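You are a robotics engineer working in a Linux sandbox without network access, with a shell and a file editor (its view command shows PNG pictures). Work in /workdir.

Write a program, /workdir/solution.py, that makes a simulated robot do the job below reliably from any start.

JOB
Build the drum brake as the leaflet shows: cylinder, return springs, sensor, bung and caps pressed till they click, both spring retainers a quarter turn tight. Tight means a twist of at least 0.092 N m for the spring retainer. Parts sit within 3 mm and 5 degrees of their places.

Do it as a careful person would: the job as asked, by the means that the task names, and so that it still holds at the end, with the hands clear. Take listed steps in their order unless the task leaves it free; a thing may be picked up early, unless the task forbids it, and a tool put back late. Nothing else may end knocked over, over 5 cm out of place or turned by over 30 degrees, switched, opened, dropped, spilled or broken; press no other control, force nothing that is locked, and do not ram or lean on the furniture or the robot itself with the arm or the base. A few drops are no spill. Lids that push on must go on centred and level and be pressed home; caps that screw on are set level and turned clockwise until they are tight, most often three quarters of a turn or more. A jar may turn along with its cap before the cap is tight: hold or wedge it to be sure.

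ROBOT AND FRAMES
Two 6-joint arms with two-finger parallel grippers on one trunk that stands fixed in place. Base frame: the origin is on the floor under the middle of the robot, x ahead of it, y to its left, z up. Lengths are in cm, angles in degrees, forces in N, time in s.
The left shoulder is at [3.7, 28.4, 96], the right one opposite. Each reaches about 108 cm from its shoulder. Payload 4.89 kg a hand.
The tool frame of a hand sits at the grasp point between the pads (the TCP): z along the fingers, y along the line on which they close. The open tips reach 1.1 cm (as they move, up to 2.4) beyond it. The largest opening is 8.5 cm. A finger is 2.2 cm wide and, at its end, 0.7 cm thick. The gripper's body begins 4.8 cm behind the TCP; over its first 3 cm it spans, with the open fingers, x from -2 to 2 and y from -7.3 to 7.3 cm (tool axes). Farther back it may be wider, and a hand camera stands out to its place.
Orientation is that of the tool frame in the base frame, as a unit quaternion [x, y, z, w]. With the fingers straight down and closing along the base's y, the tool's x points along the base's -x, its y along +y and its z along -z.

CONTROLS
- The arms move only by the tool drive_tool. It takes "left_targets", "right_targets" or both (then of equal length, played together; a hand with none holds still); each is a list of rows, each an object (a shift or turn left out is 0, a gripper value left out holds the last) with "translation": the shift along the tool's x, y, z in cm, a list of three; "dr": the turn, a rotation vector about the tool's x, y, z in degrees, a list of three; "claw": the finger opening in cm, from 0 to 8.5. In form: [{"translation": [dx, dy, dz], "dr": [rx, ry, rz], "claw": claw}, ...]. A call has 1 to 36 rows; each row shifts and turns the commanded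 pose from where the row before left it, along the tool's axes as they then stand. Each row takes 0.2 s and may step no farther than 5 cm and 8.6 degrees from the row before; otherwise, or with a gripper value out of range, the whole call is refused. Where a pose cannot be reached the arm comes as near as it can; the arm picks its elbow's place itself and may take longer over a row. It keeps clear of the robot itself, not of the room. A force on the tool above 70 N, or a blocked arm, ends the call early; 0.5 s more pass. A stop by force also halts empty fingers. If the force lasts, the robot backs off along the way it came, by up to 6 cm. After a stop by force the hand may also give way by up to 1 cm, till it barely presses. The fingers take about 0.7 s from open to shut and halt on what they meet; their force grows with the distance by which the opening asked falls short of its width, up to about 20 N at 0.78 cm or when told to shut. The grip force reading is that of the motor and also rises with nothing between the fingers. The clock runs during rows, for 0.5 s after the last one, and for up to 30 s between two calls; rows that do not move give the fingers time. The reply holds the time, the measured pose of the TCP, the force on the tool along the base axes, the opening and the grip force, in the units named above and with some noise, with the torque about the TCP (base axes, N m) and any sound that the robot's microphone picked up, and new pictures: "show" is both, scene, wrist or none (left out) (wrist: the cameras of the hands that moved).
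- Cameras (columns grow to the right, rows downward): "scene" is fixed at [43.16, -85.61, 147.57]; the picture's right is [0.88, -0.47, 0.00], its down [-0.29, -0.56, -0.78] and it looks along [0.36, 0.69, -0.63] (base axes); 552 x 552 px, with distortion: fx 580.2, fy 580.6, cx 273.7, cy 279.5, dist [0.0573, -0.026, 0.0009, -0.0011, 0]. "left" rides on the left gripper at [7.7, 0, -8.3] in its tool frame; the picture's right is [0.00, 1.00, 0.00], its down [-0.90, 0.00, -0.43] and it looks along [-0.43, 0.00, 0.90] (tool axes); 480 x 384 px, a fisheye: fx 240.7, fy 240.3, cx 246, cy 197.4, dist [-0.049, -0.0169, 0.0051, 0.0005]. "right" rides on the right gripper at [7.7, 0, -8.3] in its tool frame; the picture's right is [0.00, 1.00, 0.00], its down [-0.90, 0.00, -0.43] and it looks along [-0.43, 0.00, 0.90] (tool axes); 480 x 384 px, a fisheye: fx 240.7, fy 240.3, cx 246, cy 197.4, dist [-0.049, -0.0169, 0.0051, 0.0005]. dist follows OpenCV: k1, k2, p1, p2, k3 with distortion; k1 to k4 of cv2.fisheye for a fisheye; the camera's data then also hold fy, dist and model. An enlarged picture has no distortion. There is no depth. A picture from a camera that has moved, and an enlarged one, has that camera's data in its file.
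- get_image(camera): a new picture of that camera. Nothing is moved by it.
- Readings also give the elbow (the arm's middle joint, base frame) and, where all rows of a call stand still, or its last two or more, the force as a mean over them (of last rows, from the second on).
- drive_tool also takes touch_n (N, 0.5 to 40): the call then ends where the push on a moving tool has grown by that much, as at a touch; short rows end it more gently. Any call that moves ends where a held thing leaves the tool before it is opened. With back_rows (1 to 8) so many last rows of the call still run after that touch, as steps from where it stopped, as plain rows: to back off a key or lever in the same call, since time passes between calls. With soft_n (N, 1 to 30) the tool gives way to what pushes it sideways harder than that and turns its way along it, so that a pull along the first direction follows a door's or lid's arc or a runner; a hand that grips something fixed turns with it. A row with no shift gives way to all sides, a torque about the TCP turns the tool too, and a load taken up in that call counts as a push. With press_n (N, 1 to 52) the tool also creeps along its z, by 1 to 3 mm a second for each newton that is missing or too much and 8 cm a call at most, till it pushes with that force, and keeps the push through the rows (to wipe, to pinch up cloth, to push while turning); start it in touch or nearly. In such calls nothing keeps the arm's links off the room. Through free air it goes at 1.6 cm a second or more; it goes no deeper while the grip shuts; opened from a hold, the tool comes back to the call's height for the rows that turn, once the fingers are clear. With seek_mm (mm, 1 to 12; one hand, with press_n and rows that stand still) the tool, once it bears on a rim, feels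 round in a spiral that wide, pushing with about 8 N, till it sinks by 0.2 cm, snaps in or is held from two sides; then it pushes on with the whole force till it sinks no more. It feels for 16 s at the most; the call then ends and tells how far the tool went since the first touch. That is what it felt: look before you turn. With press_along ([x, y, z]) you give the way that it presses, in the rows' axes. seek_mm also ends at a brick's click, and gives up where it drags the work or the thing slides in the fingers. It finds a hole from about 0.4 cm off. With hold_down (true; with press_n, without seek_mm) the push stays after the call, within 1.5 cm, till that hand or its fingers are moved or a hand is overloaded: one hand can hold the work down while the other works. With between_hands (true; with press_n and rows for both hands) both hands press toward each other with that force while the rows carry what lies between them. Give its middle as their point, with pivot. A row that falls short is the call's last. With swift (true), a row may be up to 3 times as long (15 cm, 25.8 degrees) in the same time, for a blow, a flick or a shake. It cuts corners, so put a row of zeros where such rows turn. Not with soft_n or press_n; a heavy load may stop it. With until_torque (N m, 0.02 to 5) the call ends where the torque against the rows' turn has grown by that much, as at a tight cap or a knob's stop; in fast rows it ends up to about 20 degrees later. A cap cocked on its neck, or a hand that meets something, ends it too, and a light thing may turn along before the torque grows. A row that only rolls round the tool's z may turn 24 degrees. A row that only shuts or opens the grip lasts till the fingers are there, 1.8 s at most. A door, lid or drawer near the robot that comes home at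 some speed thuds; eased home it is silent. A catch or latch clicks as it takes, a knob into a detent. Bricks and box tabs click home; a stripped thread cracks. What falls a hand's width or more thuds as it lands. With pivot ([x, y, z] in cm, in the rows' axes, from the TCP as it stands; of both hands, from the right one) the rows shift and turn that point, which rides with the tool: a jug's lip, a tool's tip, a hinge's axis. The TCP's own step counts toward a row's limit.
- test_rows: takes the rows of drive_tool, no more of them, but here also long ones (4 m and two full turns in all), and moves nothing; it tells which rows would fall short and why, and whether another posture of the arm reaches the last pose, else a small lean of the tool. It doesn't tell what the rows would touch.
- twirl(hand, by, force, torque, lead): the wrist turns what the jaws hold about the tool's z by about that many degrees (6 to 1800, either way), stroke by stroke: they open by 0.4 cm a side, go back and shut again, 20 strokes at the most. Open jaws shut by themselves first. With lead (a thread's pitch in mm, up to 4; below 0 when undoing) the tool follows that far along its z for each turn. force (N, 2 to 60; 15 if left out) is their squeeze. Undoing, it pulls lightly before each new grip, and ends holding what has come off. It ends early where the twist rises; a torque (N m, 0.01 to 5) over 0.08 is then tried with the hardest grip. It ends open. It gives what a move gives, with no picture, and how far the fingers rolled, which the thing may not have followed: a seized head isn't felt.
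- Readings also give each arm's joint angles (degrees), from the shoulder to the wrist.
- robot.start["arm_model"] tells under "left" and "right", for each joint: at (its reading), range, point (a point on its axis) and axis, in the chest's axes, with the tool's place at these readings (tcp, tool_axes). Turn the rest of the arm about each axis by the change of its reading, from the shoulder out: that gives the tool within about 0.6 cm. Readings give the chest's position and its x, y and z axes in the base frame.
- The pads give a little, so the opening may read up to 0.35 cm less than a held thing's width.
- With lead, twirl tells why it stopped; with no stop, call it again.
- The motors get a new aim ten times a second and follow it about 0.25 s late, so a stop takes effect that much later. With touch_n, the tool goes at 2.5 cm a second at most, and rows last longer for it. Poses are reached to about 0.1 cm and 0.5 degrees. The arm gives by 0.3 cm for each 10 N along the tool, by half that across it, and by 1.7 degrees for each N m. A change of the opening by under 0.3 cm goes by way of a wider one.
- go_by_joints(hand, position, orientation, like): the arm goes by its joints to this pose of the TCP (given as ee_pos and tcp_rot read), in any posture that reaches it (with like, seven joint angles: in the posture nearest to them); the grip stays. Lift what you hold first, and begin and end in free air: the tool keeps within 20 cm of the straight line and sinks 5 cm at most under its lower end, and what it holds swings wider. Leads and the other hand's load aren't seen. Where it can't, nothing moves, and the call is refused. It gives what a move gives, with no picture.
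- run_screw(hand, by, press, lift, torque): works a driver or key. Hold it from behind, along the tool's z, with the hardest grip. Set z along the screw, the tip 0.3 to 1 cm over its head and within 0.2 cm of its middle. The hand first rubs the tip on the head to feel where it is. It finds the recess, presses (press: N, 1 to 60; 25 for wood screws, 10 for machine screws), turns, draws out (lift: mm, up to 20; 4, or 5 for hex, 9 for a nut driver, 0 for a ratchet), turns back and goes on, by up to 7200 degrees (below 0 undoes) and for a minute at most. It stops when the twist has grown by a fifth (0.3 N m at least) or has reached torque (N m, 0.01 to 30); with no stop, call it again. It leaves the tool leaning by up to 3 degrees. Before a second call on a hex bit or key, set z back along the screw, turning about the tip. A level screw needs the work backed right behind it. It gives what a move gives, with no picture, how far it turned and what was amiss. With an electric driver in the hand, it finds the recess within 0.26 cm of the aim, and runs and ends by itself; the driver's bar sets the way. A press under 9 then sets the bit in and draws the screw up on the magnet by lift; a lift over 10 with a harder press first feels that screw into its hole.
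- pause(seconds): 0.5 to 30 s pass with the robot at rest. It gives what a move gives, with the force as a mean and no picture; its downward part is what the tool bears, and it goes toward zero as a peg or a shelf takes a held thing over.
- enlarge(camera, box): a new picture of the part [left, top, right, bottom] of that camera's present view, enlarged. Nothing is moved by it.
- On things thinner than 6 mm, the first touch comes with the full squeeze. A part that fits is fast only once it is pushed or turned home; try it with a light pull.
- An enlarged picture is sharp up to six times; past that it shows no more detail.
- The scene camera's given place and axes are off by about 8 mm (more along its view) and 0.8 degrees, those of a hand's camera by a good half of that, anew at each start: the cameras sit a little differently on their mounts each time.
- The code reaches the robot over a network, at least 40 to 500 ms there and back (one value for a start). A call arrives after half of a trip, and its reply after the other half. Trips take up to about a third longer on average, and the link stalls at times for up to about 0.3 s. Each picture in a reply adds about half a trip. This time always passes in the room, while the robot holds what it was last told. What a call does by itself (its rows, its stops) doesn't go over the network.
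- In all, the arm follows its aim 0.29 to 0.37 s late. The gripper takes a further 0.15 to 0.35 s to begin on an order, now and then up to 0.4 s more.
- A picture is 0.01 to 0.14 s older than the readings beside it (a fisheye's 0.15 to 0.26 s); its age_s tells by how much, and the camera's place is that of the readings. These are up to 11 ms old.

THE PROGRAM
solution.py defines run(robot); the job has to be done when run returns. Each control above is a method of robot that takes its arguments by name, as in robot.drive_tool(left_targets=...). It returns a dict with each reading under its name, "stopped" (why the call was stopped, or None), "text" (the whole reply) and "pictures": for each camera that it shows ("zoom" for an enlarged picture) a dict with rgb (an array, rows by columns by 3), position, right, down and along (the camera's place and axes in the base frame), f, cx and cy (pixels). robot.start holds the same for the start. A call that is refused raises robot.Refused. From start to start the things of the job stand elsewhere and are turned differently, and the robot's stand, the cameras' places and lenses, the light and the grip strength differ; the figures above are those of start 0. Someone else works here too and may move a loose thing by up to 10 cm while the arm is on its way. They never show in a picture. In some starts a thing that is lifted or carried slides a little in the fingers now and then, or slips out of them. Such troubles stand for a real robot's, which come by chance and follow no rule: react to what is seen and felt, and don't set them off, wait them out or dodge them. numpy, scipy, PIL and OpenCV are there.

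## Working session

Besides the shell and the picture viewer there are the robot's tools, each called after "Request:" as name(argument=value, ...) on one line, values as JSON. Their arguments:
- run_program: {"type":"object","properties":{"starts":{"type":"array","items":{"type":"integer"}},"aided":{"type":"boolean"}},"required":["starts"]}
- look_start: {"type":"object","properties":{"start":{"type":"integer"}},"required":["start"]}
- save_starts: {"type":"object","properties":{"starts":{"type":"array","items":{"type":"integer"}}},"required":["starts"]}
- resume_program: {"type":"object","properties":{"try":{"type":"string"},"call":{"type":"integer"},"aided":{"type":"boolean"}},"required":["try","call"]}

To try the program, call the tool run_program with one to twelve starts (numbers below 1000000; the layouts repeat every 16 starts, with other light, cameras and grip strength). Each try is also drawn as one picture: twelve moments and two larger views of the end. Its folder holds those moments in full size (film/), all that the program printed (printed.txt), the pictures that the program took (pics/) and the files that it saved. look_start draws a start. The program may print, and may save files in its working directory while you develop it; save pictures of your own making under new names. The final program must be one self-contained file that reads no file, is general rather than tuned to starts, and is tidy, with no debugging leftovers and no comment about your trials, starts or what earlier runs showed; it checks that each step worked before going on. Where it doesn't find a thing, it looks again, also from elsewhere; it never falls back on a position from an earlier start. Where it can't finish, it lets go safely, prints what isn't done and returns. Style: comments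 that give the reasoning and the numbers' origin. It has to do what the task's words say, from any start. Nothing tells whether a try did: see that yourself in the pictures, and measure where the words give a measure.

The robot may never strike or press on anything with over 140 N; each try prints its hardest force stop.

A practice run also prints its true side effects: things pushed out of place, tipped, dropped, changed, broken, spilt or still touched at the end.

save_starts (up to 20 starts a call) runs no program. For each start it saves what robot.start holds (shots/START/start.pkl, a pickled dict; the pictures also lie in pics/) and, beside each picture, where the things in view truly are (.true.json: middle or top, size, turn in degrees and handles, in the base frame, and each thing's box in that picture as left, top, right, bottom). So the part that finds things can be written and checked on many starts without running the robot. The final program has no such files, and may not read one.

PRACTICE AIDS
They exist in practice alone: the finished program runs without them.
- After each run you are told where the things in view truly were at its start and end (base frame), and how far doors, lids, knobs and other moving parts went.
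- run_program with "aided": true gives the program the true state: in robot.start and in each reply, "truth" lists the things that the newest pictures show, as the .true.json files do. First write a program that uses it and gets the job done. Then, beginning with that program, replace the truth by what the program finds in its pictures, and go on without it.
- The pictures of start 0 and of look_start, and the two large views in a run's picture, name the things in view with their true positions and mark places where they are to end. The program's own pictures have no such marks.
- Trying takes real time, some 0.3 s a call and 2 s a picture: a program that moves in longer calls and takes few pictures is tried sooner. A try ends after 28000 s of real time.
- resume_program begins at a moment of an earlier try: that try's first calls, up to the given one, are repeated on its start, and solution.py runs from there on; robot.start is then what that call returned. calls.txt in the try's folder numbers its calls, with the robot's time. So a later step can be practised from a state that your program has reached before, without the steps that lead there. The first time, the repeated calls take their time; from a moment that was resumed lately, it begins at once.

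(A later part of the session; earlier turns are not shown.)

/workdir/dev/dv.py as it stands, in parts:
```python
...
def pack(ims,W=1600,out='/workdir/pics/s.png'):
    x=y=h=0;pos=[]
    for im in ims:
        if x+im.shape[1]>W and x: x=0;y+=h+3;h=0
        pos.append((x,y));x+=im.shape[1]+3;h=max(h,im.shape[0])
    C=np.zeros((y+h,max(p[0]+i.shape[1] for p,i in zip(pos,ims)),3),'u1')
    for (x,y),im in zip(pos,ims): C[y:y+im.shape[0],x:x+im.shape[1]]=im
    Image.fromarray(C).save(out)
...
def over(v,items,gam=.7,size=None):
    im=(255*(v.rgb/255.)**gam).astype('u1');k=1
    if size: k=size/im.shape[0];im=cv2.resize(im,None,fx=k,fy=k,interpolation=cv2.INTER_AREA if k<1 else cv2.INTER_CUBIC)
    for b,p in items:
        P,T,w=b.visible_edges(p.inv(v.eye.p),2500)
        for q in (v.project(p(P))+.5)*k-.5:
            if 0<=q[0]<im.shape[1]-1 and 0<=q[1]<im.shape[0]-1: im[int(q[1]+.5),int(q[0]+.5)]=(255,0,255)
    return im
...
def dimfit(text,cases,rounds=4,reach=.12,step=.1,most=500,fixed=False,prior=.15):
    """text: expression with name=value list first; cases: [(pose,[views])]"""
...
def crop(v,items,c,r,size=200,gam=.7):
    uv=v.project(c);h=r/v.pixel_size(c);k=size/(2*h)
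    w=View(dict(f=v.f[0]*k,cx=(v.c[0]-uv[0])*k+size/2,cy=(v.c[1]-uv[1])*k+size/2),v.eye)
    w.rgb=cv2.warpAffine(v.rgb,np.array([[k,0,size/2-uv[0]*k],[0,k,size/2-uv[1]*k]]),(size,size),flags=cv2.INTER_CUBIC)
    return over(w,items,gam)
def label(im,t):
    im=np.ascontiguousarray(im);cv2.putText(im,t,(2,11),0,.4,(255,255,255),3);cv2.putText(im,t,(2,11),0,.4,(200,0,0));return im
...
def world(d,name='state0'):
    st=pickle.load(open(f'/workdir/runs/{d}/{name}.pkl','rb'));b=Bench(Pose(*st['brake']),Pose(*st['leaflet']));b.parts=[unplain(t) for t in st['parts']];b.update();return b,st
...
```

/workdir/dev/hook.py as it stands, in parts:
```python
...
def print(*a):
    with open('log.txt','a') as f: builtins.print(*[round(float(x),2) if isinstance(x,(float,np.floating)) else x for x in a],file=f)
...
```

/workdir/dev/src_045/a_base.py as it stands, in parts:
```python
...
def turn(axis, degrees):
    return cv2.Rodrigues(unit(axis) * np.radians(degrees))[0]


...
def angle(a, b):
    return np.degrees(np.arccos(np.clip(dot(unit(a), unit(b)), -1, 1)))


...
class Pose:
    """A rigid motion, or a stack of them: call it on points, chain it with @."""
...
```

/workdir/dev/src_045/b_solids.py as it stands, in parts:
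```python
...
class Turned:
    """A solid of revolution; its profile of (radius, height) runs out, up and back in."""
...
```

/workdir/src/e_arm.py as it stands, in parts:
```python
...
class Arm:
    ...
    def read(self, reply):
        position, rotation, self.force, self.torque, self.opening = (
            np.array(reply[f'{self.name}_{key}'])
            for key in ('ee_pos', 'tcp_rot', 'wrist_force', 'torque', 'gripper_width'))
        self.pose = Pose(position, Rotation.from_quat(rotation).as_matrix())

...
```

```bash
cd /workdir; for s in 133 134 135 136; do echo "=========== $s"; awk '/^== /{f=1} f' runs/048_start$s/log.txt | grep -v "^  pre" | awk '/follow/{ if ($0 !~ /-> [a-z -]+ 0\.[4-9]/) {n++; next} } { if(n) print "     (" n " poor follows)"; n=0; print }' | cut -c1-150; done
```

```text
=========== 133
== hold-down spring rest 0 pushed to [ 67.67 -11.05  74.01] r 13.77 az -158.45 200 pic 88
  follow 88 hold-dow 0.79 -> hold-dow 0.8 [ 68.16 -10.89  75.1 ] -1.0
   at r 13.25
   PICKED
  follow 91 hold-dow 0.8 -> hold-dow 0.85 [69.25 15.96 75.08] 1.0
== pivot cap rest 0 pushed to [ 70.04 -12.28  74.01] r 12.18 az -148.95 234 pic 94
     (5 poor follows)
  sweep 106
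     (8 poor follows)
  follow 141 pivot ca 0.49 -> pivot ca 0.91 [ 70.6  -11.93  74.55] 1.0
   at r 11.53
  !! no hand can get at it
  follow 143 pivot ca 0.91 -> pivot ca 0.77 [ 70.61 -11.91  74.55] 1.0
   at r 11.51
  !! no hand can get at it
  follow 145 pivot ca 0.77 -> pivot ca 0.89 [ 70.6  -11.92  74.56] 1.0
   at r 11.52
  !! no hand can get at it
  follow 147 pivot ca 0.89 -> pivot ca 0.49 [ 70.57 -11.9   74.53] 1.0
     (1 poor follows)
  sweep 153
     (6 poor follows)
  follow 184 pivot ca 0.49 -> pivot ca 0.49 [ 70.56 -11.92  74.56] 1.0
  sweep 186
     (3 poor follows)
   at r 11.54
  !! no hand can get at it
   GAVE UP
== spring retainer rest 0 pushed to [ 70.03 -12.43  74.01] r 12.27 az -148.41 476 pic 205
     (11 poor follows)
  sweep 229
  follow 241 spring r 0.51 -> spring r 0.42 [ 89.92 -14.07  75.46] 0.41
     (2 poor follows)
  follow 247 spring r 0.31 -> spring r 0.49 [92.1  -6.25 75.28] -0.28
  follow 249 spring r 0.3 -> spring r 0.48 [ 92.3  -11.21  75.84] -0.01
     (5 poor follows)
  follow 268 spring r 0.52 -> spring r 0.67 [ 70.76 -11.83  74.45] 1.0
   at r 11.34
  !! no hand can get at it
  follow 270 spring r 0.67 -> spring r 0.71 [ 70.77 -11.82  74.43] 1.0
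   at r 11.32
  !! no hand can get at it
  follow 272 spring r 0.71 -> spring r 0.64 [ 70.75 -11.83  74.47] 1.0
   at r 11.35
  !! no hand can get at it
  follow 274 spring r 0.64 -> spring r 0.49 [ 70.75 -11.82  74.48] 1.0
     (7 poor follows)
  sweep 292
     (11 poor follows)
  follow 326 spring r 0.26 -> spring r 0.42 [ 91.95 -11.64  76.08] 0.23
     (2 poor follows)
  follow 339 spring r 0.54 -> spring r 0.49 [ 70.72 -11.82  74.49] 1.0
  sweep 341
     (6 poor follows)
   at r 11.34
  !! no hand can get at it
   GAVE UP
== END 811 2010.4 cpu 249.55 MB 287
=========== 134
== hold-down spring rest 0 pushed to [69.94 -9.82 74.01] r 13.76 az -140.12 150 pic 64
     (1 poor follows)
  follow 68 hold-dow 0.35 -> hold-dow 0.76 [70.12 -9.41 75.04] 1.0
   at r 13.36
   PICKED
  follow 71 hold-dow 0.76 -> hold-dow 0.85 [69.08 54.77 75.07] 1.0
== pivot cap rest 0 pushed to [70.82 -7.48 74.01] r 11.65 az -146.18 194 pic 74
     (5 poor follows)
  sweep 86
     (4 poor follows)
  follow 113 pivot ca 0.49 -> pivot ca 0.77 [71.1  -6.92 74.55] 1.0
   at r 11.11
  rake left [ 0.64  0.54 -0.54] [-6.43  7.66  0.  ] [-6.25  7.68 -0.16] [ 0.3 -0.4  0. ]
  !! it had to be pushed into the open
  follow 115 pivot ca 0.77 -> pivot ca 0.84 [65.12  0.51 74.53] 1.0
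   at r 15.45
   PICKED
  follow 118 pivot ca 0.84 -> pivot ca 0.94 [ 68.32 -52.87  74.57] 1.0
== spring retainer rest 0 pushed to [68.83 -0.21 74.01] r 11.7 az 176.14 322 pic 121
     (14 poor follows)
  sweep 151
  follow 163 spring r 0.47 -> spring r 0.4 [89.98 -9.38 75.07] 0.3
     (6 poor follows)
  follow 184 spring r 0.51 -> spring r 0.71 [69.79 -0.19 74.51] 1.0
   at r 10.74
  !! no hand can get at it
  follow 186 spring r 0.71 -> spring r 0.69 [69.78 -0.19 74.47] 1.0
   at r 10.74
  !! no hand can get at it
  follow 188 spring r 0.69 -> spring r 0.66 [69.76 -0.2  74.48] 1.0
   at r 10.77
  !! no hand can get at it
  follow 190 spring r 0.66 -> spring r 0.49 [69.8  -0.19 74.46] 1.0
     (10 poor follows)
  sweep 214
     (5 poor follows)
  follow 243 spring r 0.48 -> spring r 0.49 [69.75 -0.21 74.45] 1.0
  sweep 245
     (12 poor follows)
   at r 10.73
  !! no hand can get at it
   GAVE UP
== sensor rest 0 pushed to [69.57 -6.27 74.01] r 12.13 az -154.26 665 pic 282
     (1 poor follows)
  follow 286 sensor 0.52 -> sensor 0.67 [63.79 -3.77 74.82] -0.0
   at r 16.94
   PICKED
  follow 289 sensor 0.67 -> sensor 0.58 [ 68.28 -20.98  74.84] 0.0
== END 692 1680.6 cpu 206.9 MB 288
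=========== 135
== hold-down spring rest 0 pushed to [68.34  4.29 74.01] r 13.26 az 156.43 159 pic 68
     (1 poor follows)
  follow 72 hold-dow 0.58 -> hold-dow 0.79 [69.01  3.9  75.07] 1.0
   at r 12.48
   PICKED
  follow 75 hold-dow 0.79 -> hold-dow 0.63 [68.79 53.04 74.72] -0.05
== pivot cap rest 0 pushed to [68.74  2.13 74.01] r 12.16 az 165.04 201 pic 78
     (2 poor follows)
  sweep 84
     (7 poor follows)
  follow 117 pivot ca 0.61 -> pivot ca 0.83 [69.04  2.01 74.56] 1.0
   at r 11.85
  rake left [ 0.83  0.15 -0.54] [-1.22  6.89  0.  ] [-1.1   6.93 -0.03] [-0.1  0.4 -0.3]
  !! it had to be pushed into the open
  follow 119 pivot ca 0.83 -> pivot ca 0.78 [67.79  8.54 74.51] 1.0
   at r 15.89
   PICKED
  follow 122 pivot ca 0.78 -> pivot ca 0.88 [ 72.6  -53.11  74.57] 1.0
== spring retainer rest 0 pushed to [68.56  1.39 74.01] r 12.17 az 168.62 328 pic 125
     (11 poor follows)
  sweep 149
     (10 poor follows)
  follow 188 spring r 0.58 -> spring r 0.67 [69.51  0.93 74.46] 1.0
   at r 11.15
  !! no hand can get at it
  follow 190 spring r 0.67 -> spring r 0.67 [69.5   0.94 74.49] 1.0
   at r 11.16
  !! no hand can get at it
  follow 192 spring r 0.67 -> spring r 0.68 [69.48  0.94 74.47] 1.0
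   at r 11.18
  rake left [ 0.84 -0.   -0.54] [ 0. 14.  0.] [ 0.09 14.06  0.06] [ 0.  -0.3  0.6]
  !! it had to be pushed into the open
  follow 194 spring r 0.68 -> spring r 0.74 [69.02 14.62 74.48] 1.0
   at r 19.38
   PICKED
  follow 197 spring r 0.74 -> spring r 0.69 [78.49 52.89 74.48] 1.0
== sensor rest 0 pushed to [70.75  5.49 74.01] r 11.71 az 146.29 511 pic 200
     (1 poor follows)
  follow 204 sensor 0.5 -> sensor 0.63 [69.17  8.44 74.84] 0.01
   at r 14.75
   PICKED
  follow 207 sensor 0.63 -> sensor 0.71 [70.29 18.97 74.82] 0.0
== END 538 1437.3 cpu 163.9 MB 292
=========== 136
== hold-down spring rest 0 pushed to [74.67  0.79 74.  ] r 12.75 az 147.92 150 pic 64
     (1 poor follows)
  follow 68 hold-dow 0.52 -> hold-dow 0.74 [75.17  0.54 75.06] 1.0
   at r 12.2
   PICKED
  follow 71 hold-dow 0.74 -> hold-dow 0.57 [96.48 49.9  74.66] 0.04
== pivot cap rest 0 pushed to [78.87  3.81 74.  ] r 11.81 az 123.98 192 pic 74
     (2 poor follows)
  sweep 80
     (5 poor follows)
  follow 109 pivot ca 0.51 -> pivot ca 0.75 [79.31  3.37 74.52] 1.0
   at r 11.2
  rake left [ 0.29 -0.79 -0.54] [-8.46 -3.08  0.  ] [-8.54 -3.09 -0.09] [0.3 0.5 0.3]
  !! it had to be pushed into the open
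  follow 111 pivot ca 0.75 -> pivot ca 0.73 [71.05  0.46 74.52] 1.0
   at r 15.8
   PICKED
  follow 114 pivot ca 0.73 -> pivot ca 0.72 [73.42  6.14 74.54] 1.0
== spring retainer rest 0 pushed to [74.25 -9.41 74.  ] r 11.74 az -163.03 307 pic 117
     (11 poor follows)
  sweep 141
     (3 poor follows)
  follow 166 spring r 0.51 -> spring r 0.66 [74.75 -9.17 74.47] 1.0
   at r 11.19
  !! no hand can get at it
  follow 168 spring r 0.66 -> spring r 0.66 [74.77 -9.2  74.48] 1.0
   at r 11.17
  !! no hand can get at it
  follow 170 spring r 0.66 -> spring r 0.58 [74.76 -9.17 74.45] 1.0
   at r 11.18
  !! no hand can get at it
  follow 172 spring r 0.58 -> spring r 0.49 [74.77 -9.2  74.47] 1.0
     (13 poor follows)
  sweep 202
     (6 poor follows)
  follow 233 spring r 0.52 -> spring r 0.49 [74.75 -9.15 74.48] 1.0
  sweep 235
     (8 poor follows)
   at r 11.18
  !! no hand can get at it
   GAVE UP
== sensor rest 0 pushed to [73.63 -3.01 74.  ] r 12.21 az 165.92 622 pic 264
     (1 poor follows)
  sweep 268
  follow 280 sensor 0.41 -> sensor 0.51 [73.15 -3.21 74.84] 0.05
   at r 12.63
   PICKED
  follow 283 sensor 0.51 -> sensor 0.62 [78.17 10.02 74.78] -0.0
== END 675 1764.2 cpu 208.01 MB 295
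```

```bash
cd /workdir; ./sm "048_start13[789]" 160; awk '/^== blue/{f=1} f' runs/048_start140/log.txt | cut -c1-210 | head -190
```

```text
--- runs/048_start137
== piston 198 506.4 pic 75
 ## 237 612.8 3 (right hand): it sank and bears again, or is held from two sides
== pivot cap 661 1609.8 pic 179
 pawl 0.64 [1.08 0.61 0.28]
The brake is built.
== END 693 1683.2 cpu 114.89 MB 276
--- runs/048_start138
== spring retainer 464 1159.7 pic 140
!! TROUBLE 466 1164.2 pic 141 ['pick'] [([ 57.88, 55.77, 104.15]), ([ 75.28, -34.66, 81.58])] truly [[71.9, -44.1, 74.4], [82.4, -34.8, 75.4]]
spring retainer: it is not where it was seen
== pivot cap 652 1575.7 pic 185
 pawl 0.61 [ 0.72 1.03 -0.32]
The brake is built.
== END 683 1645.7 cpu 115.73 MB 275
--- runs/048_start139
== pivot cap 656 1676.1 pic 181
 pawl 0.69 [ 1.35 0.55 -2.79]
The brake is built.
== END 689 1751.2 cpu 111.81 MB 276
== blue shoe 307 796.2 pic 101
  pre right [ 0.  0. -1.] 6.04 0.0 0.74 0.94 0.04 0.35
  insp 0.58 0.52 0.74 [-0.04  0.02 -0.04] [-0.19  0.22  0.14] w 4.66
  step seat
  slid 0.13 0.54 0.49
   down [ 0.03 -0.05  0.05] [ 0.3  0.9 -3.1] 
   p6 [ 0.04 -0.04  0.02] [-0.5  0.5  2.1] 
  check 0.72 [-0.01  0.01 -0.02] [ 0.03  0.28 -0.04]
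== silver shoe 329 853.9 pic 107
  pre left [ 0.  0. -1.] 6.7 0.0 0.63 1.0 0.07 0.1
  insp 0.54 0.53 0.77 [-0.02 -0.08 -0.04] [ 0.43  0.39 -0.37] w 4.61
  step seat
  slid 0.25 0.54 0.5
  insp 0.53 0.52 0.76 [ 0.03 -0.01  0.18] [-0.2  -2.19 -0.12] w 4.61
  step seat
  slid 0.03 0.54 0.59
   down [ 0.09 -0.01  2.48] [ 0.4 -1.4 -3.6] 
   p6 [0.06 0.   1.22] [-0.3 -1.1 -2.4] 
   p6 [ 0.07 -0.02  0.04] [-0.8 -0.5 -1.3] 
   p6 [ 0.07 -0.04  0.02] [-4.3  0.7  2.2] 
  check 0.71 [-0.02  0.09 -0.  ] [-0.01  0.01 -0.33]
== strut 365 943.3 pic 116
  pre left [-0.26  0.12 -0.96] 2.23 0.0 0.69 1.0 0.08 0.1
  insp 0.54 0.46 0.79 [-0.05 -0.11 -0.1 ] [-9.35  0.22  2.38] w 0.98
  step seat
  slid 0.01 0.48 0.52
   down [0.03 0.04 0.04] [-0.6  0.4  0.3] 
   p6 [0.05 0.03 0.03] [-0.5 -0.9  4.3] 
  check 0.67 [-0.06  0.02  0.04] [ 1.01  0.01 -0.23]
== red return spring 389 1003.4 pic 122
  pre left [ 0.52  0.03 -0.85] 1.91 0.0 0.73 1.0 0.09 0.14
  insp 0.59 0.54 0.78 [-0.03 -0.09  0.2 ] [ 4.36 -0.03  0.08] w 1.18
  step set down
  follow 125 red retu 0.73 -> red retu 0.71 [89.89 13.96 74.53] -0.02
  pre left [ 0.02  0.01 -1.  ] 3.02 0.0 0.76 1.0 0.06 0.16
  insp 0.61 0.61 0.8 [-0.07 -0.08  0.22] [-2.75 -0.51 -0.  ] w 1.09
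  step hand over
  insp 0.65 0.63 0.87 [0.11 0.01 0.34] [-0.    4.44 -0.31] w 1.07
  step seat
  slid 0.03 0.63 0.62
  ## 437 1140.4 snap stopped in row 6 (right hand): the force on the tool changed by as much as was asked; the commanded pose now l 8.52 1.07
   down [0.01 0.06 0.1 ] [0.2 1.1 0.4] CLICK
  check 0.51 [-0.01  0.01  0.05] [-1.98 -0.09 -0.14]
== green return spring 443 1151.2 pic 135
  pre left [-0.03 -0.01 -1.  ] 3.03 0.0 0.63 0.98 0.05 0.06
  insp 0.6 0.56 0.81 [ 0.03 -0.06 -0.04] [-0.53  0.15  0.11] w 1.08
  step seat
  slid 0.02 0.57 0.62
   down [-0.   -0.05  0.14] [-0.1  0.6  2. ] 
  ## 460 1196.2 snap None 1.08 8.52
   p6 [-0.02  0.04  0.03] [-2.6  3.   5.2] CLICK
  check 0.47 [ 0.02 -0.01  0.09] [-3.08 -0.04  0.28]
== hold-down spring 466 1209.0 pic 141
  pre right [ 0.23 -0.12 -0.97] 3.43 0.0 0.8 1.0 0.04 0.01
  insp 0.7 0.69 0.99 [-0.03 -0.04 -0.09] [0.25 2.57 0.35] w 1.49
  step seat
  slid 0.02 0.69 0.75
   down [0.02 0.01 0.03] [-0.2 -0.2 -0.9] 
   p6 [0.03 0.   0.02] [-0.2 -0.1  4.7] 
  check 0.74 [-0.03  0.01  0.01] [-0.03  0.03 -0.  ]
== hold-down spring 489 1268.1 pic 147
  pre right [ 0.02  0.01 -1.  ] 2.78 0.0 0.8 1.0 0.02 0.02
  insp 0.69 0.54 0.89 [-0.01 -0.07 -0.08] [ 0.07 -1.61 -0.04] w 1.49
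  step seat
  slid 0.01 0.82 0.82
   down [ 0.02 -0.05  0.07] [1.2 2.6 1.2] 
   p6 [ 0.02 -0.05  0.05] [-0.7  2.2  7.2] 
  check 0.8 [ 0.06 -0.01 -0.05] [ 0.13  0.99 -0.  ]
== spring retainer 513 1325.5 pic 153
  pre right [ 0.25  0.06 -0.97] 3.98 0.0 0.76 1.0 0.03 0.0
  step set down
  follow 154 spring r 0.75 -> spring r 0.69 [83.91 11.97 74.48] 1.0
  pre left [ 0.   -0.01 -1.  ] 3.93 0.0 0.73 1.0 0.02 0.01
  insp 0.61 0.59 1.0 [-0.   -0.02 -0.03] [-0.58 -0.06 -0.1 ] w 2.0
  step seat
  slid 0.0 0.62 0.64
   down [ 0.05 -0.02  0.3 ] [0.1 0.2 0.6] 
   p6 [ 0.05 -0.02  0.3 ] [-1.6  0.9  5.7] 
  twist 0 [0.08 0.07 0.08 0.08 0.09 0.11 0.09 0.07 0.09 0.19 0.17 0.17]
  check 0.72 [ 0.   -0.01  0.05] [ 0.24 -0.24  0.  ]
== spring retainer 567 1433.7 pic 162
  pre right [-0.01  0.   -1.  ] 3.98 0.0 0.72 1.0 0.02 0.01
  insp 0.63 0.6 0.92 [-0.03  0.   -0.01] [ 0.57 -0.32 -0.04] w 1.93
  step seat
  slid 0.0 0.67 0.72
   down [-0.    0.03  0.23] [-0.7  0.3 -0.2] 
   p6 [-0.    0.02  0.22] [-1.5 -0.8  6.2] 
  twist 0 [ 0.06  0.03  0.02 -0.    0.06  0.05  0.07  0.04  0.09  0.07  0.07  0.08  0.09  0.09  0.17  0.29]
  check 0.71 [-0.05 -0.01  0.06] [-0.22  0.33  0.  ]
== pawl 607 1509.8 pic 168
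  pre right [ 0.07 -0.4  -0.92] 2.4 0.0 0.76 1.0 0.02 0.17
  insp 0.6 0.6 0.7 [-0.03  0.    0.02] [-1.25 -0.75  0.23] w 1.56
  step set down
  follow 171 pawl 0.75 -> pawl 0.73 [ 94.03 -24.05  74.27] 0.98
  pre right [ 0.37  0.22 -0.9 ] 3.57 0.0 0.77 1.0 0.05 0.31
  insp 0.66 0.64 0.73 [-0.03  0.06 -0.03] [ 0.74 -0.02 -0.06] w 1.52
  step seat
  slid 0.01 0.64 0.67
   down [ 0.05 -0.04  0.08] [0.3 0.2 0. ] 
   p6 [ 0.07 -0.03  0.07] [-2.  -0.5  5. ] 
  check 0.67 [-0.    0.04 -0.09] [ 4.03  2.69 -0.22]
== lever 648 1613.3 pic 179
  pre right [ 0.   -0.01 -1.  ] 3.4 0.0 0.5 0.92 0.05 0.09
  insp 0.61 0.55 0.83 [-0.05 -0.1  -0.  ] [-2.27 -0.1  -0.45] w 1.5
  step seat
  slid 0.01 0.56 0.57
   down [ 0.03 -0.02 -0.02] [0.5 0.  0.3] 
   p6 [ 0.05  0.   -0.04] [-1.2 -0.5  4.7] 
  check 0.62 [0.   0.01 0.05] [ 0.34  0.63 -0.26]
== pivot cap 670 1668.2 pic 185
  pre right [-0.   -0.01 -1.  ] 3.57 0.0 0.9 1.0 0.03 0.01
  ## 677 1684.0  stopped in row 16 (right hand): the held thing left the tool; the commanded pose is now the measured one 8.53 0.01
!! TROUBLE 677 1684.0 pic 186 ['inspect', 'travel', 'move', 'drive'] [array([ 58.11,  56.04, 103.99]), array([ 96.81, -45.05,  80.16])] truly [[68.4, -53.0, 74.5], [94.6, -51.2, 74.5]]
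pivot cap: it slipped out of the fingers
  follow 186 pivot ca 0.91 -> pivot ca 0.01 [ 96.93 -45.8   76.06] 0.94
  follow 190 pivot ca 0.8 -> pivot ca 0.75 [ 94.58 -51.25  74.6 ] 1.0
  pre right [ 0.   -0.03 -1.  ] 2.79 0.0 0.8 1.0 0.05 0.01
  insp 0.67 0.66 0.94 [-0.03  0.04  0.03] [-0.77 -4.82  0.02] w 1.48
  step seat
  slid 0.0 0.68 0.66
   down [0.05 0.07 0.65] [-0.3 -0.6  1.6] 
   p6 [-0.02  0.01  0.65] [-0.4  0.9  6.4] 
   p12 [0.05 0.05 0.62] [-0.4  0.1 11.3] 
   seek [ 0.16 -0.38  0.65] [0.9 2.1 8.5] 
  insp 0.66 0.66 0.85 [ 0.01 -0.04  0.01] [-0.2  -0.77 -0.1 ] w 1.43
  step seat
  slid 0.0 0.65 0.65
   down [0.01 0.02 0.65] [-0.5  0.3  1.6] 
   p6 [0.03 0.04 0.62] [-0.8 -0.7  5.8] 
   p12 [0.07 0.13 0.61] [-0.8  0.6 11.8] 
   seek [ 0.17 -0.24  0.6 ] [1.7 3.3 8. ] 
  insp 0.65 0.64 0.87 [-0.02  0.01  0.  ] [-1.23  0.81 -0.15] w 1.38
  step seat
  slid 0.0 0.64 0.67
   down [-0.01  0.01  0.63] [ 0.2 -0.8  1.7] 
   p6 [0.01 0.05 0.59] [-0.1 -0.4  6.8] 
   p12 [0.01 0.04 0.58] [-0.7  1.2 12.5] 
   seek [ 0.11 -0.33  0.63] [2.4 2.1 8.2] 
  insp 0.65 0.65 0.87 [-0.01  0.02  0.01] [ 0.38  0.16 -0.  ] w 1.38
  step seat
  slid 0.0 0.63 0.64
   down [0.01 0.05 0.6 ] [0.  0.3 0.8] 
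   p6 [0.01 0.02 0.57] [0.4 1.7 7. ] 
   p12 [0.09 0.06 0.55] [-0.3 -0.4 11.8] 
   seek [-0.26  0.03  0.57] [ 1.  -3.   8.5] 
  insp 0.67 0.66 0.81 [ 0.02  0.02 -0.03] [ 0.74 -0.14  0.01] w 1.38
  step seat
  slid 0.0 0.65 0.65
   down [-0.04  0.03  0.64] [-1.   0.2  1.9] 
   p6 [-0.02  0.05  0.61] [0.3 0.2 5.9] 
   p12 [0.01 0.05 0.6 ] [ 0.4  0.6 11.5] 
   seek [ 0.13 -0.34  0.62] [1.5 2.4 9.9] 
  insp 0.62 0.62 0.87 [-0.02 -0.01  0.02] [-0.87  0.35 -0.02] w 1.38
  step seat
  slid 0.0 0.62 0.66
   down [-0.04  0.06  0.63] [0.7 0.2 0.9] 
   p6 [-0.04  0.09  0.6 ] [0.4 0.3 4.7] 
   p12 [-0.02  0.13  0.56] [-0.3  1.3 11.8] 
   seek [ 0.04 -0.29  0.6 ] [0.6 1.8 7.5] 
  insp 0.65 0.65 0.78 [ 0.01  0.03 -0.02] [0.93 0.45 0.02] w 1.38
  step seat
  slid 0.0 0.65 0.66
   down [ 0.04 -0.02  0.64] [-0.7  0.   2.6] 
   p6 [-0.    0.02  0.61] [-0.6  0.   5.5] 
   p12 [0.06 0.06 0.59] [-0.7  0.1 11.8] 
   seek [ 0.14 -0.34  0.63] [1.5 3.7 9.1] 
  insp 0.64 0.64 0.87 [-0.01 -0.03  0.02] [-0.95 -0.37 -0.04] w 1.38
  step seat
  slid 0.0 0.64 0.65
   down [0.02 0.03 0.61] [1.1 0.2 0.9] 
   p6 [0.06 0.03 0.57] [-0.5  0.7  6.5] 
   p12 [0.1  0.03 0.57] [-0.5  0.6 12.7] 
   seek [-0.28 -0.05  0.59] [ 0.6 -3.2  8.2] 
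!! TROUBLE 814 2094.2 pic 217 [] [array([ 57.91,  55.91, 104.13]), array([ 90.2 , -14.77,  87.32])] truly [[68.4, -53.0, 74.5], [90.3, -14.4, 84.9]]
pivot cap: it would not go in
  follow 217 pivot ca 0.75 -> pivot ca 0.65 [ 90.14 -25.94  74.57] 1.0
  pre right [ 0.02  0.02 -1.  ] 3.48 0.0 0.8 1.0 0.01 0.01
  insp 0.61 0.46 0.84 [-0.01 -0.03 -0.01] [0.95 4.65 0.02] w 1.4
  step seat
  slid 0.0 0.74 0.74
   down [0.05 0.04 0.66] [0.9 0.7 1.2] 
   p6 [0.07 0.06 0.63] [1.2 0.5 6.5] 
   p12 [0.09 0.05 0.62] [-0.7  1.4 10.9] 
   seek [ 0.14 -0.36  0.63] [1.5 2.5 7.7] 
  insp 0.61 0.49 0.76 [-0.01  0.01  0.02] [-0.37 -0.39 -0.  ] w 1.4
  step seat
  slid 0.0 0.72 0.74
   down [ 0.01 -0.    0.63] [-0.1  0.7  1.1] 
   p6 [0.03 0.03 0.6 ] [ 0.2 -0.5  4.9] 
   p12 [0.08 0.07 0.58] [-0.3  0.  11.3] 
```

```bash
cd /workdir; ./dv <<'E'
ims=[]
for n in (185,190,191,192,193,194,195,197,217,218,220,221):
    v=lws(f'048_start140/{n:03d}_*')[0];ims.append(label(over(v,[],size=380),f'{v.name} el{90-angle(v.eye.z,-Z):.0f}'))
pack(ims,1540)
E
grep -n "follow\|TROUBLE\|^pivot\|pop" runs/048_start140/log.txt | awk -F: '$1>250' | cut -c1-200 | tail -32
```

```text
308:!! TROUBLE 953 2547.4 pic 244 [] [array([ 57.91,  55.9 , 104.01]), array([ 90.22, -14.3 ,  87.14])] truly [[68.4, -53.0, 74.5], [90.3, -14.4, 84.8]]
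309:pivot cap: it would not go in
310:  follow 244 pivot ca 0.65 -> pivot ca 0.7 [ 89.43 -26.03  74.59] 1.0
368:!! TROUBLE 1088 2992.3 pic 271 [] [array([ 57.98,  56.04, 104.01]), array([ 90.2 , -14.21,  87.19])] truly [[68.4, -53.0, 74.5], [90.3, -14.4, 84.8]]
369:pivot cap: it would not go in
370:  follow 271 pivot ca 0.7 -> pivot ca 0.68 [ 89.47 -26.08  74.61] 1.0
428:!! TROUBLE 1222 3395.3 pic 298 [] [array([ 58.1 ,  55.95, 104.04]), array([ 90.21, -14.34,  87.27])] truly [[68.4, -53.0, 74.5], [90.3, -14.5, 84.9]]
429:pivot cap: it would not go in
430:  follow 298 pivot ca 0.68 -> pivot ca 0.69 [ 89.63 -26.08  74.6 ] 1.0
488:!! TROUBLE 1351 3824.6 pic 325 [] [array([ 58.05,  55.97, 104.02]), array([ 90.2 , -14.32,  87.26])] truly [[68.4, -53.0, 74.5], [90.3, -14.4, 84.9]]
489:pivot cap: it would not go in
490:  follow 325 pivot ca 0.69 -> pivot ca 0.69 [ 89.52 -25.95  74.59] 1.0
548:!! TROUBLE 1483 4228.7 pic 352 [] [array([ 58.02,  56.11, 103.78]), array([ 90.1 , -14.21,  87.33])] truly [[68.4, -53.0, 74.5], [90.2, -14.4, 84.9]]
549:pivot cap: it would not go in
550:  follow 352 pivot ca 0.69 -> pivot ca 0.66 [ 89.61 -25.93  74.57] 1.0
600:  ## 1602 4590.2 pop, pop None 8.53 1.4
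604:  follow 378 pivot ca 0.66 -> pivot ca 0.77 [ 91.88 -24.12  74.59] 1.0
606:!! TROUBLE 1623 4640.3 pic 381 [] [array([ 58.18,  55.97, 103.97]), array([ 91.8 , -24.15,  79.73])] truly [[68.4, -53.0, 74.5], [91.9, -24.2, 77.3]]
607:pivot cap: it would not go in
610:  ## 1632 4658.4 pop None 8.53 0.0
615:  ## 1642 4685.3 pop None 0.0 0.0
626:  ## 1667 4748.0 pop None 0.0 0.0
633:  ## 1683 4786.2 pop None 0.0 0.0
638:  ## 1693 4812.9 pop None 0.0 0.0
643:  follow 381 pivot ca 0.77 -> pivot ca 0.68 [ 91.6  -25.98  74.58] 1.0
```

View /workdir/pics/s.png

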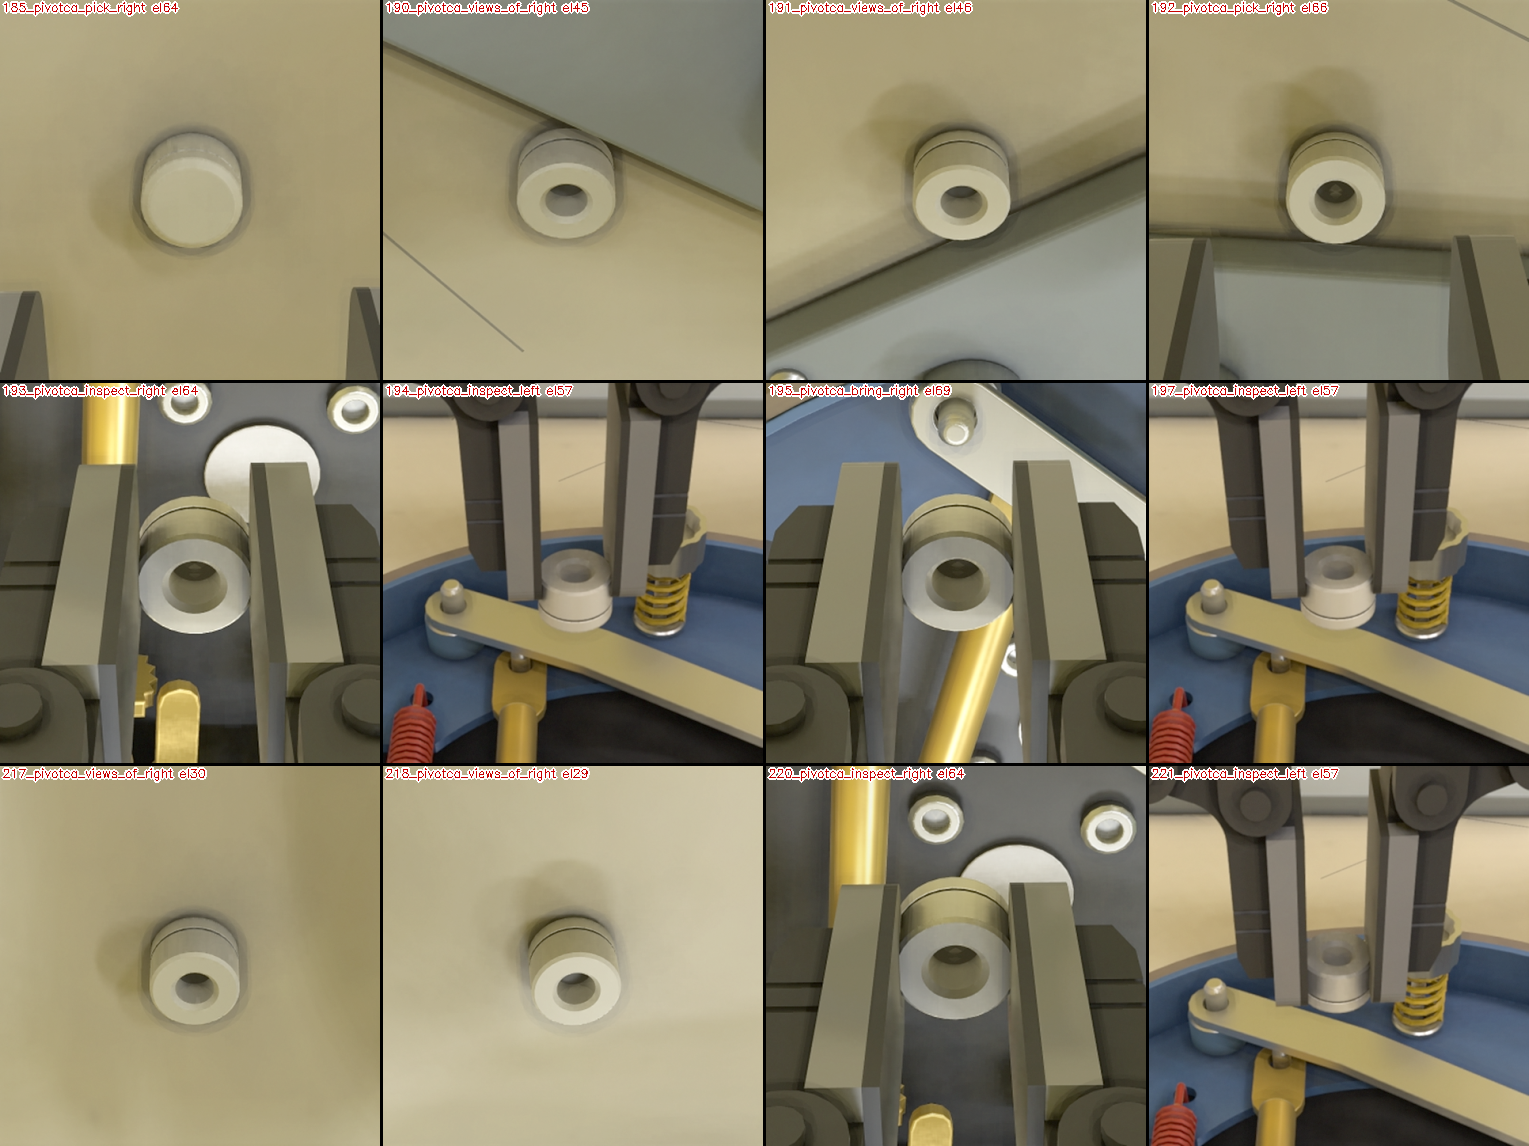

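```bash
cd /workdir; ./dv <<'E'
rows=[]
for f in sorted(glob.glob('/workdir/runs/0[34]*/log.txt')):
    for m in re.finditer(r'follow (\d+) .*-> (spring r|pivot ca) ([\d.]+) \[([^\]]*)\] (-?[\d.]+)',open(f).read()):
        if float(m[3])>.52 and float(m[5])<.8 and glob.glob(f[:-7]+f'{int(m[1]):03d}_*'): rows.append((f.split('/')[3],int(m[1]),m[2],m[3],m[4],m[5]))
for r in rows: print(r)
ims=[]
for d,n,k,sc,p,z in rows:
  if d[:3] not in('047',) or d.endswith('129'):
    p=np.array([float(x) for x in p.split()])
    for i in (0,1):
        v=lws(f'{d}/{n+i:03d}_*')[0];ims.append(label(crop(v,[],p,1.5,190),f'{d[-3:]} {n+i} {k[:3]} {sc} {z}'))
pack(ims[:48],1560)
E
```

```text
('031_start49', 59, 'spring r', '0.65', ' 86.35 -39.01  75.01', '0.02')
('036_start48', 17, 'pivot ca', '0.53', '83.22  7.9  79.86', '0.06')
('036_start48', 19, 'pivot ca', '0.64', '83.04  8.01 80.03', '0.1')
('036_start48', 21, 'pivot ca', '0.62', '83.07  8.05 80.04', '0.07')
('037_start57', 65, 'spring r', '0.58', ' 63.41 -34.44  74.95', '0.01')
('037_start62', 61, 'spring r', '0.71', ' 66.32 -34.37  75.07', '0.61')
('038_start57', 75, 'spring r', '0.67', ' 63.38 -34.45  74.98', '0.0')
('038_start61', 238, 'pivot ca', '0.56', ' 69.01 -15.21  74.72', '0.06')
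('038_start61', 243, 'pivot ca', '0.67', ' 86.92 -16.92  74.74', '0.08')
('038_start62', 61, 'spring r', '0.65', ' 66.29 -34.37  75.06', '0.61')
('039_start65', 61, 'spring r', '0.56', ' 86.32 -39.01  74.99', '0.01')
('039_start65', 152, 'spring r', '0.57', '72.81 12.84 74.97', '0.01')
('040_start73', 109, 'spring r', '0.63', ' 63.38 -34.47  74.98', '0.01')
('040_start74', 205, 'pivot ca', '0.61', ' 83.28 -22.7   74.81', '0.08')
('040_start74', 210, 'pivot ca', '0.56', '69.06 17.98 74.78', '0.07')
('042_start89', 63, 'spring r', '0.67', ' 63.38 -34.44  74.94', '0.0')
('042_start89', 158, 'spring r', '0.55', '68.9   7.95 74.95', '-0.01')
('043_start94', 67, 'spring r', '0.67', ' 66.29 -34.36  75.02', '0.62')
('043_start97', 63, 'spring r', '0.62', ' 86.34 -38.99  74.99', '0.01')
('043_start97', 152, 'spring r', '0.63', ' 85.4  -39.37  75.1 ', '0.69')
('044_start102', 203, 'pivot ca', '0.71', ' 83.88 -23.44  74.76', '0.05')
('044_start103', 202, 'spring r', '0.7', ' 78.48 -29.45  75.04', '0.61')
('044_start105', 71, 'spring r', '0.57', ' 63.4  -34.42  74.97', '0.01')
('047_start125', 533, 'pivot ca', '0.56', '91.54 -5.55 74.77', '0.04')
('047_start126', 81, 'spring r', '0.67', ' 66.29 -34.36  75.1 ', '0.62')
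('047_start126', 326, 'spring r', '0.55', '88.28 -5.5  75.04', '0.04')
('047_start126', 412, 'spring r', '0.6', '89.59 -6.52 75.51', '-0.14')
('047_start127', 611, 'pivot ca', '0.6', '89.64 -6.03 74.69', '0.06')
('047_start128', 193, 'spring r', '0.53', '89.39 -0.87 75.76', '-0.08')
('047_start128', 301, 'spring r', '0.56', '93.44 -2.56 78.76', '0.14')
('047_start129', 67, 'spring r', '0.55', ' 86.32 -39.01  74.98', '0.01')
('047_start130', 200, 'pivot ca', '0.69', ' 79.65 -33.21  74.76', '0.06')
('047_start130', 203, 'pivot ca', '0.64', '78.9  11.89 74.77', '0.05')
('048_start137', 59, 'spring r', '0.57', ' 63.38 -34.44  74.99', '0.01')
('048_start137', 139, 'spring r', '0.62', ' 71.1  -20.07  74.99', '0.01')
```

View /workdir/pics/s.png

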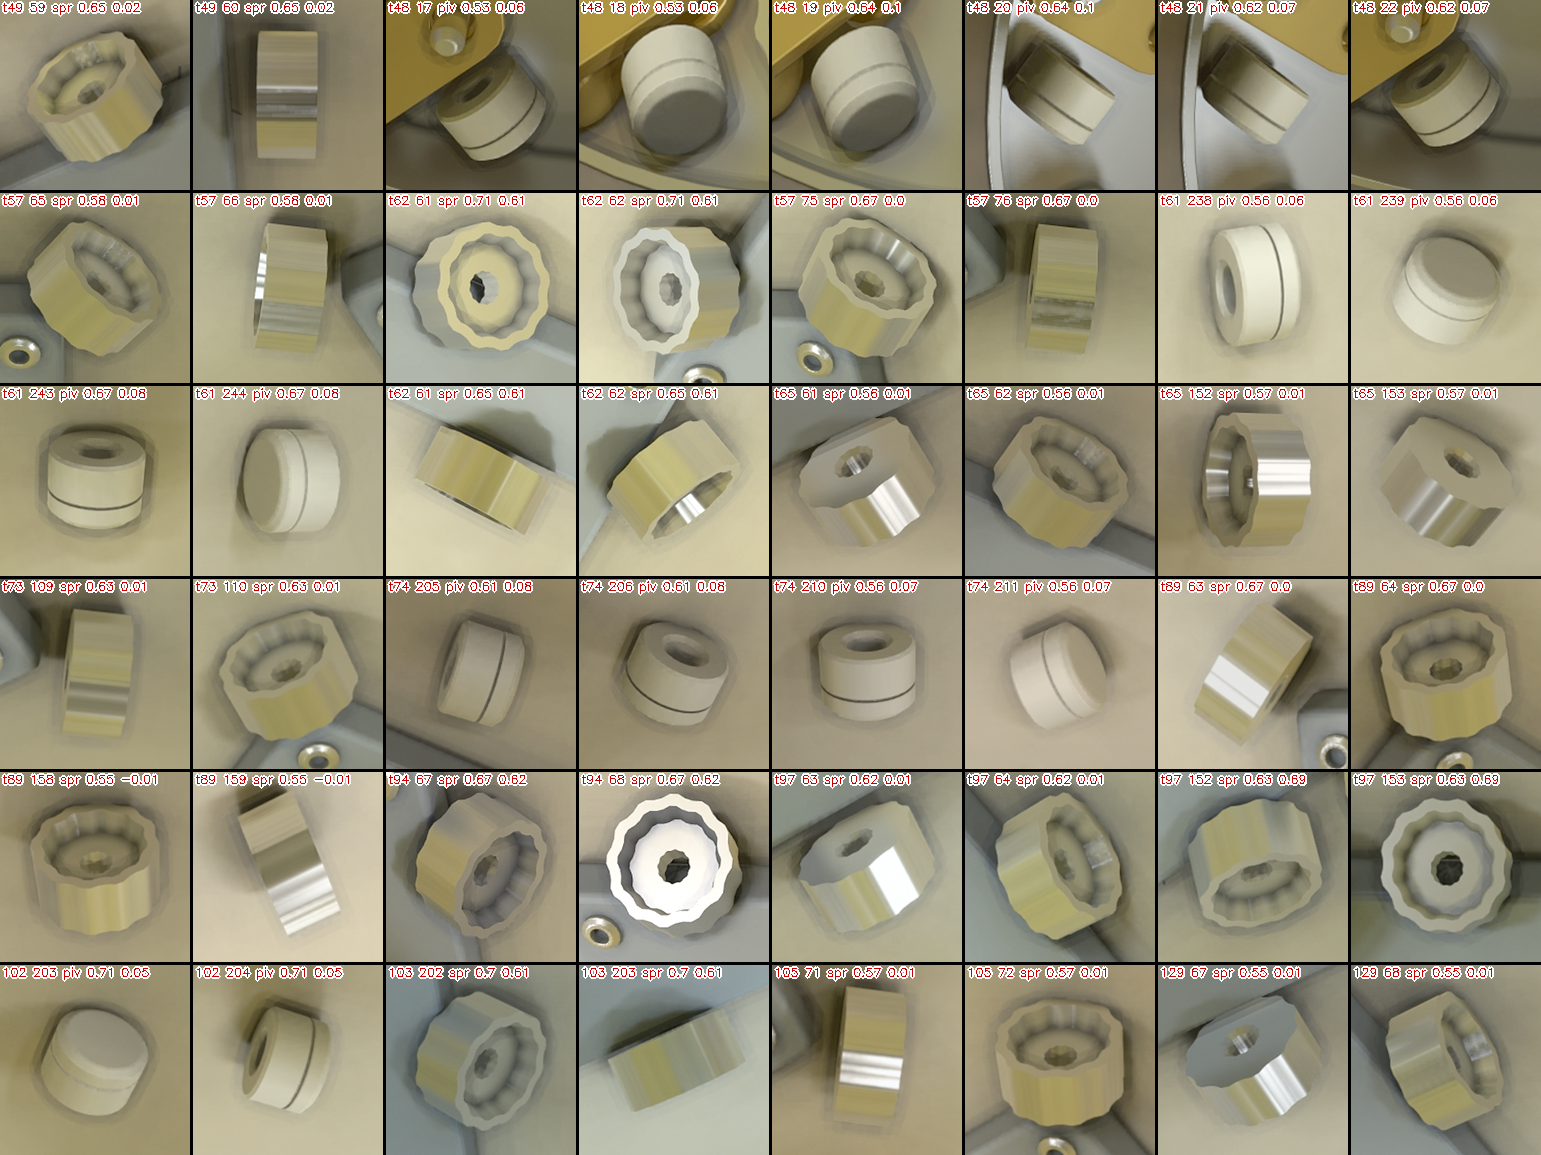

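```bash
cd /workdir; sed -n '/^class Turned/,/^class /p' src/b_solids.py; sed -n '/^class Body/,$p' src/b_solids.py; ./dv <<'E'
d='048_start140';b,st=world(d,'state670');cases=[]
for n,p in ((190,(94.58,-51.25,74.5)),(217,(90.14,-25.94,74.5)),(244,(89.43,-26.03,74.5)),(378,(91.88,-24.12,74.5))):
    vs=lws(f'{d}/{n}_*')+lws(f'{d}/{n+1}_*')+lws(f'{d}/{n+2}_*')
    cases.append((Pose(np.array(p)+.5*Z,turn(X,180)),vs))
B,P=dimfit("m=.4,h=.28,c=.15,r=.74;[Turned([(h,c),(m,0),(r,0),(r,.875),(.63,.98),(0,.98),(0,.7),(h,.7)])]",cases,rounds=6,reach=.08,step=.05)
pack([crop(v,[(B,p)],p(B.centre),1.2,250) for p,c in zip(P,cases) for v in c[1]],1560)
E
```

```text
class Turned:
    """A solid of revolution; its profile of (radius, height) runs out, up and back in."""

    def __init__(self, profile, at=(0, 0, 0), axis=Z):
        self.profile = np.array(profile, float)
        self.pose = Pose(at, swing(Z, axis))
        r, z = self.profile.T
        self.low, self.high = np.array([-r.max(), -r.max(), z.min()]), np.array([r.max(), r.max(), z.max()])

    def outline(self):
        r, z = self.profile.T
        return Outline([np.c_[np.where(r > 0, r, -FAR), z]])  # the axis is no surface

    def distance(self, p):
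        return self.outline(np.hypot(p[:, 0], p[:, 1]), p[:, 2])

    def edges(self, step):
        corners, following = self.profile, np.roll(self.profile, -1, 0)
        runs = unit(following - corners)
        normals = np.c_[runs[:, 1], -runs[:, 0]]

        def spun(rz, degrees):
            return rz[..., :1] * bearing(degrees) + rz[..., 1:] * Z

        for i, (a, b) in enumerate(zip(corners, following)):
            if a[0] > 0:
                around = np.linspace(0, 360, max(6, round(2 * np.pi * a[0] / step)), endpoint=False)
                yield edge_rows(spun(a, around), bearing(around + 90),
                                spun(normals[i - 1], around), spun(normals[i], around))
            if max(a[0], b[0]) > 0 and abs(runs[i, 1]) > 0.05:
                half = min(15.0, 4 / np.sqrt(max(a[0], b[0])))  # facets within 0.03 mm of round
                around = np.arange(0, 360, 2 * half)
                yield edge_rows(spun(stations(a, b, step)[:, None], around), spun(runs[i], around),
                                spun(normals[i], around - half), spun(normals[i], around + half))


class Slab:
class Body:
    """A rigid union of solids."""

    def __init__(self, solids, step=0.1):
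        self.solids, self.step = solids, step
        corners = np.array([s.pose(list(itertools.product(*zip(s.low, s.high)))) for s in solids])
        self.lows, self.highs = corners.min(1), corners.max(1)
        self.low, self.high = self.lows.min(0), self.highs.max(0)
        self.centre = (self.low + self.high) / 2

    def distance(self, points, reach=FAR):
        """Signed distance of points, cut off at reach."""
        flat = points.reshape(-1, 3)
        result = np.full(len(flat), reach)
        if len(flat):
            columns = np.ascontiguousarray(flat.T)
            close = ((self.lows - reach < columns.max(1)) & (self.highs + reach > columns.min(1))).all(1)
            for i in np.flatnonzero(close):
                near = np.flatnonzero(((columns > self.lows[i, :, None] - reach)
                                       & (columns < self.highs[i, :, None] + reach)).all(0))
                solid = self.solids[i]
                local = (flat[near] - solid.pose.p) @ solid.pose.R
                result[near] = np.minimum(result[near], solid.distance(local))
        return result.reshape(points.shape[:-1])

    def edges(self):
        rows = []
        for solid in self.solids:
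            local = np.vstack(list(solid.edges(self.step))) @ solid.pose.R.T
            local[:, 0] += solid.pose.p
            rows.append(local)
        rows = np.vstack(rows)
        return rows[self.distance(rows[:, 0], 0.0) > -0.03].astype(np.float32)

    def skin(self):
        """Points all over the edges and the round faces, about 2 mm apart."""
        points = self.edges[:, 0].astype(float)
        return points[np.unique(np.round(points / max(0.2, self.step)), axis=0, return_index=True)[1]]

    def shell(self):
        return surface(self.solids, 0.1)

    def core(self):
        """Points spread evenly through the inside."""
        points = np.random.default_rng(0).uniform(self.low, self.high, (40000, 3))
        return points[self.distance(points, 0.0) < -0.03][:4000]

    def radius(self):
        return norm(self.skin - self.centre).max()

    def hides(self, points, eye, length):
        """Which points this body covers, as seen from eye; the steps are finer than any sheet is thick."""
        steps = np.r_[0.06, 0.14, np.arange(0.25, length, 0.17)]
        rays = points[:, None] + steps[:, None] * unit(eye - points)[:, None]
        return self.distance(rays, 0.0).min(1) < -0.01

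    def visible_edges(self, eye, most):
        """Places, directions and weights of the edges seen from eye; creases show less than outlines."""
        place, direction, a, b = self.edges.transpose(1, 0, 2)
        sight = eye - place
        front_a, front_b = (np.einsum('ij,ij->i', n, sight) > 0 for n in (a, b))
        bend = 1 - np.einsum('ij,ij->i', a, b)
        weight = np.where(front_a != front_b, 1.0, front_a * (bend > 0.2) * np.clip(bend, 0.3, 0.7))
        keep = thinned(np.flatnonzero(weight), 2 * most)
        lifted = place[keep] + 0.03 * unit(a[keep] + b[keep])
        keep = thinned(keep[~self.hides(lifted, eye, min(2 * self.radius, 7))], most)
        return place[keep].astype(float), direction[keep].astype(float), weight[keep]

    @functools.lru_cache(maxsize=None)
    def sketch(self, way):
        """Places and directions of a fixed number of edge points, as seen from far off this way."""
        place, direction, weight = self.visible_edges(self.centre + 40 * unit(way), 250)
        total = np.cumsum(weight * norm(np.cross(direction, unit(way))))
        pick = np.searchsorted(total, (np.arange(60) + 0.5) / 60 * total[-1])
        return np.array([place[pick], direction[pick]])


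def thinned(items, most):
    """At most so many of the items; golden-ratio steps keep clear of any period in their order."""
    return items[(np.arange(len(items)) * 0.618034) % 1 * len(items) < most]
m=0.399, h=0.318, c=0.037, r=0.743 [0.8  0.84 0.89 0.9 ] [array([ 94.585, -51.254,  74.974]), array([ 90.134, -25.948,  74.949])]
```

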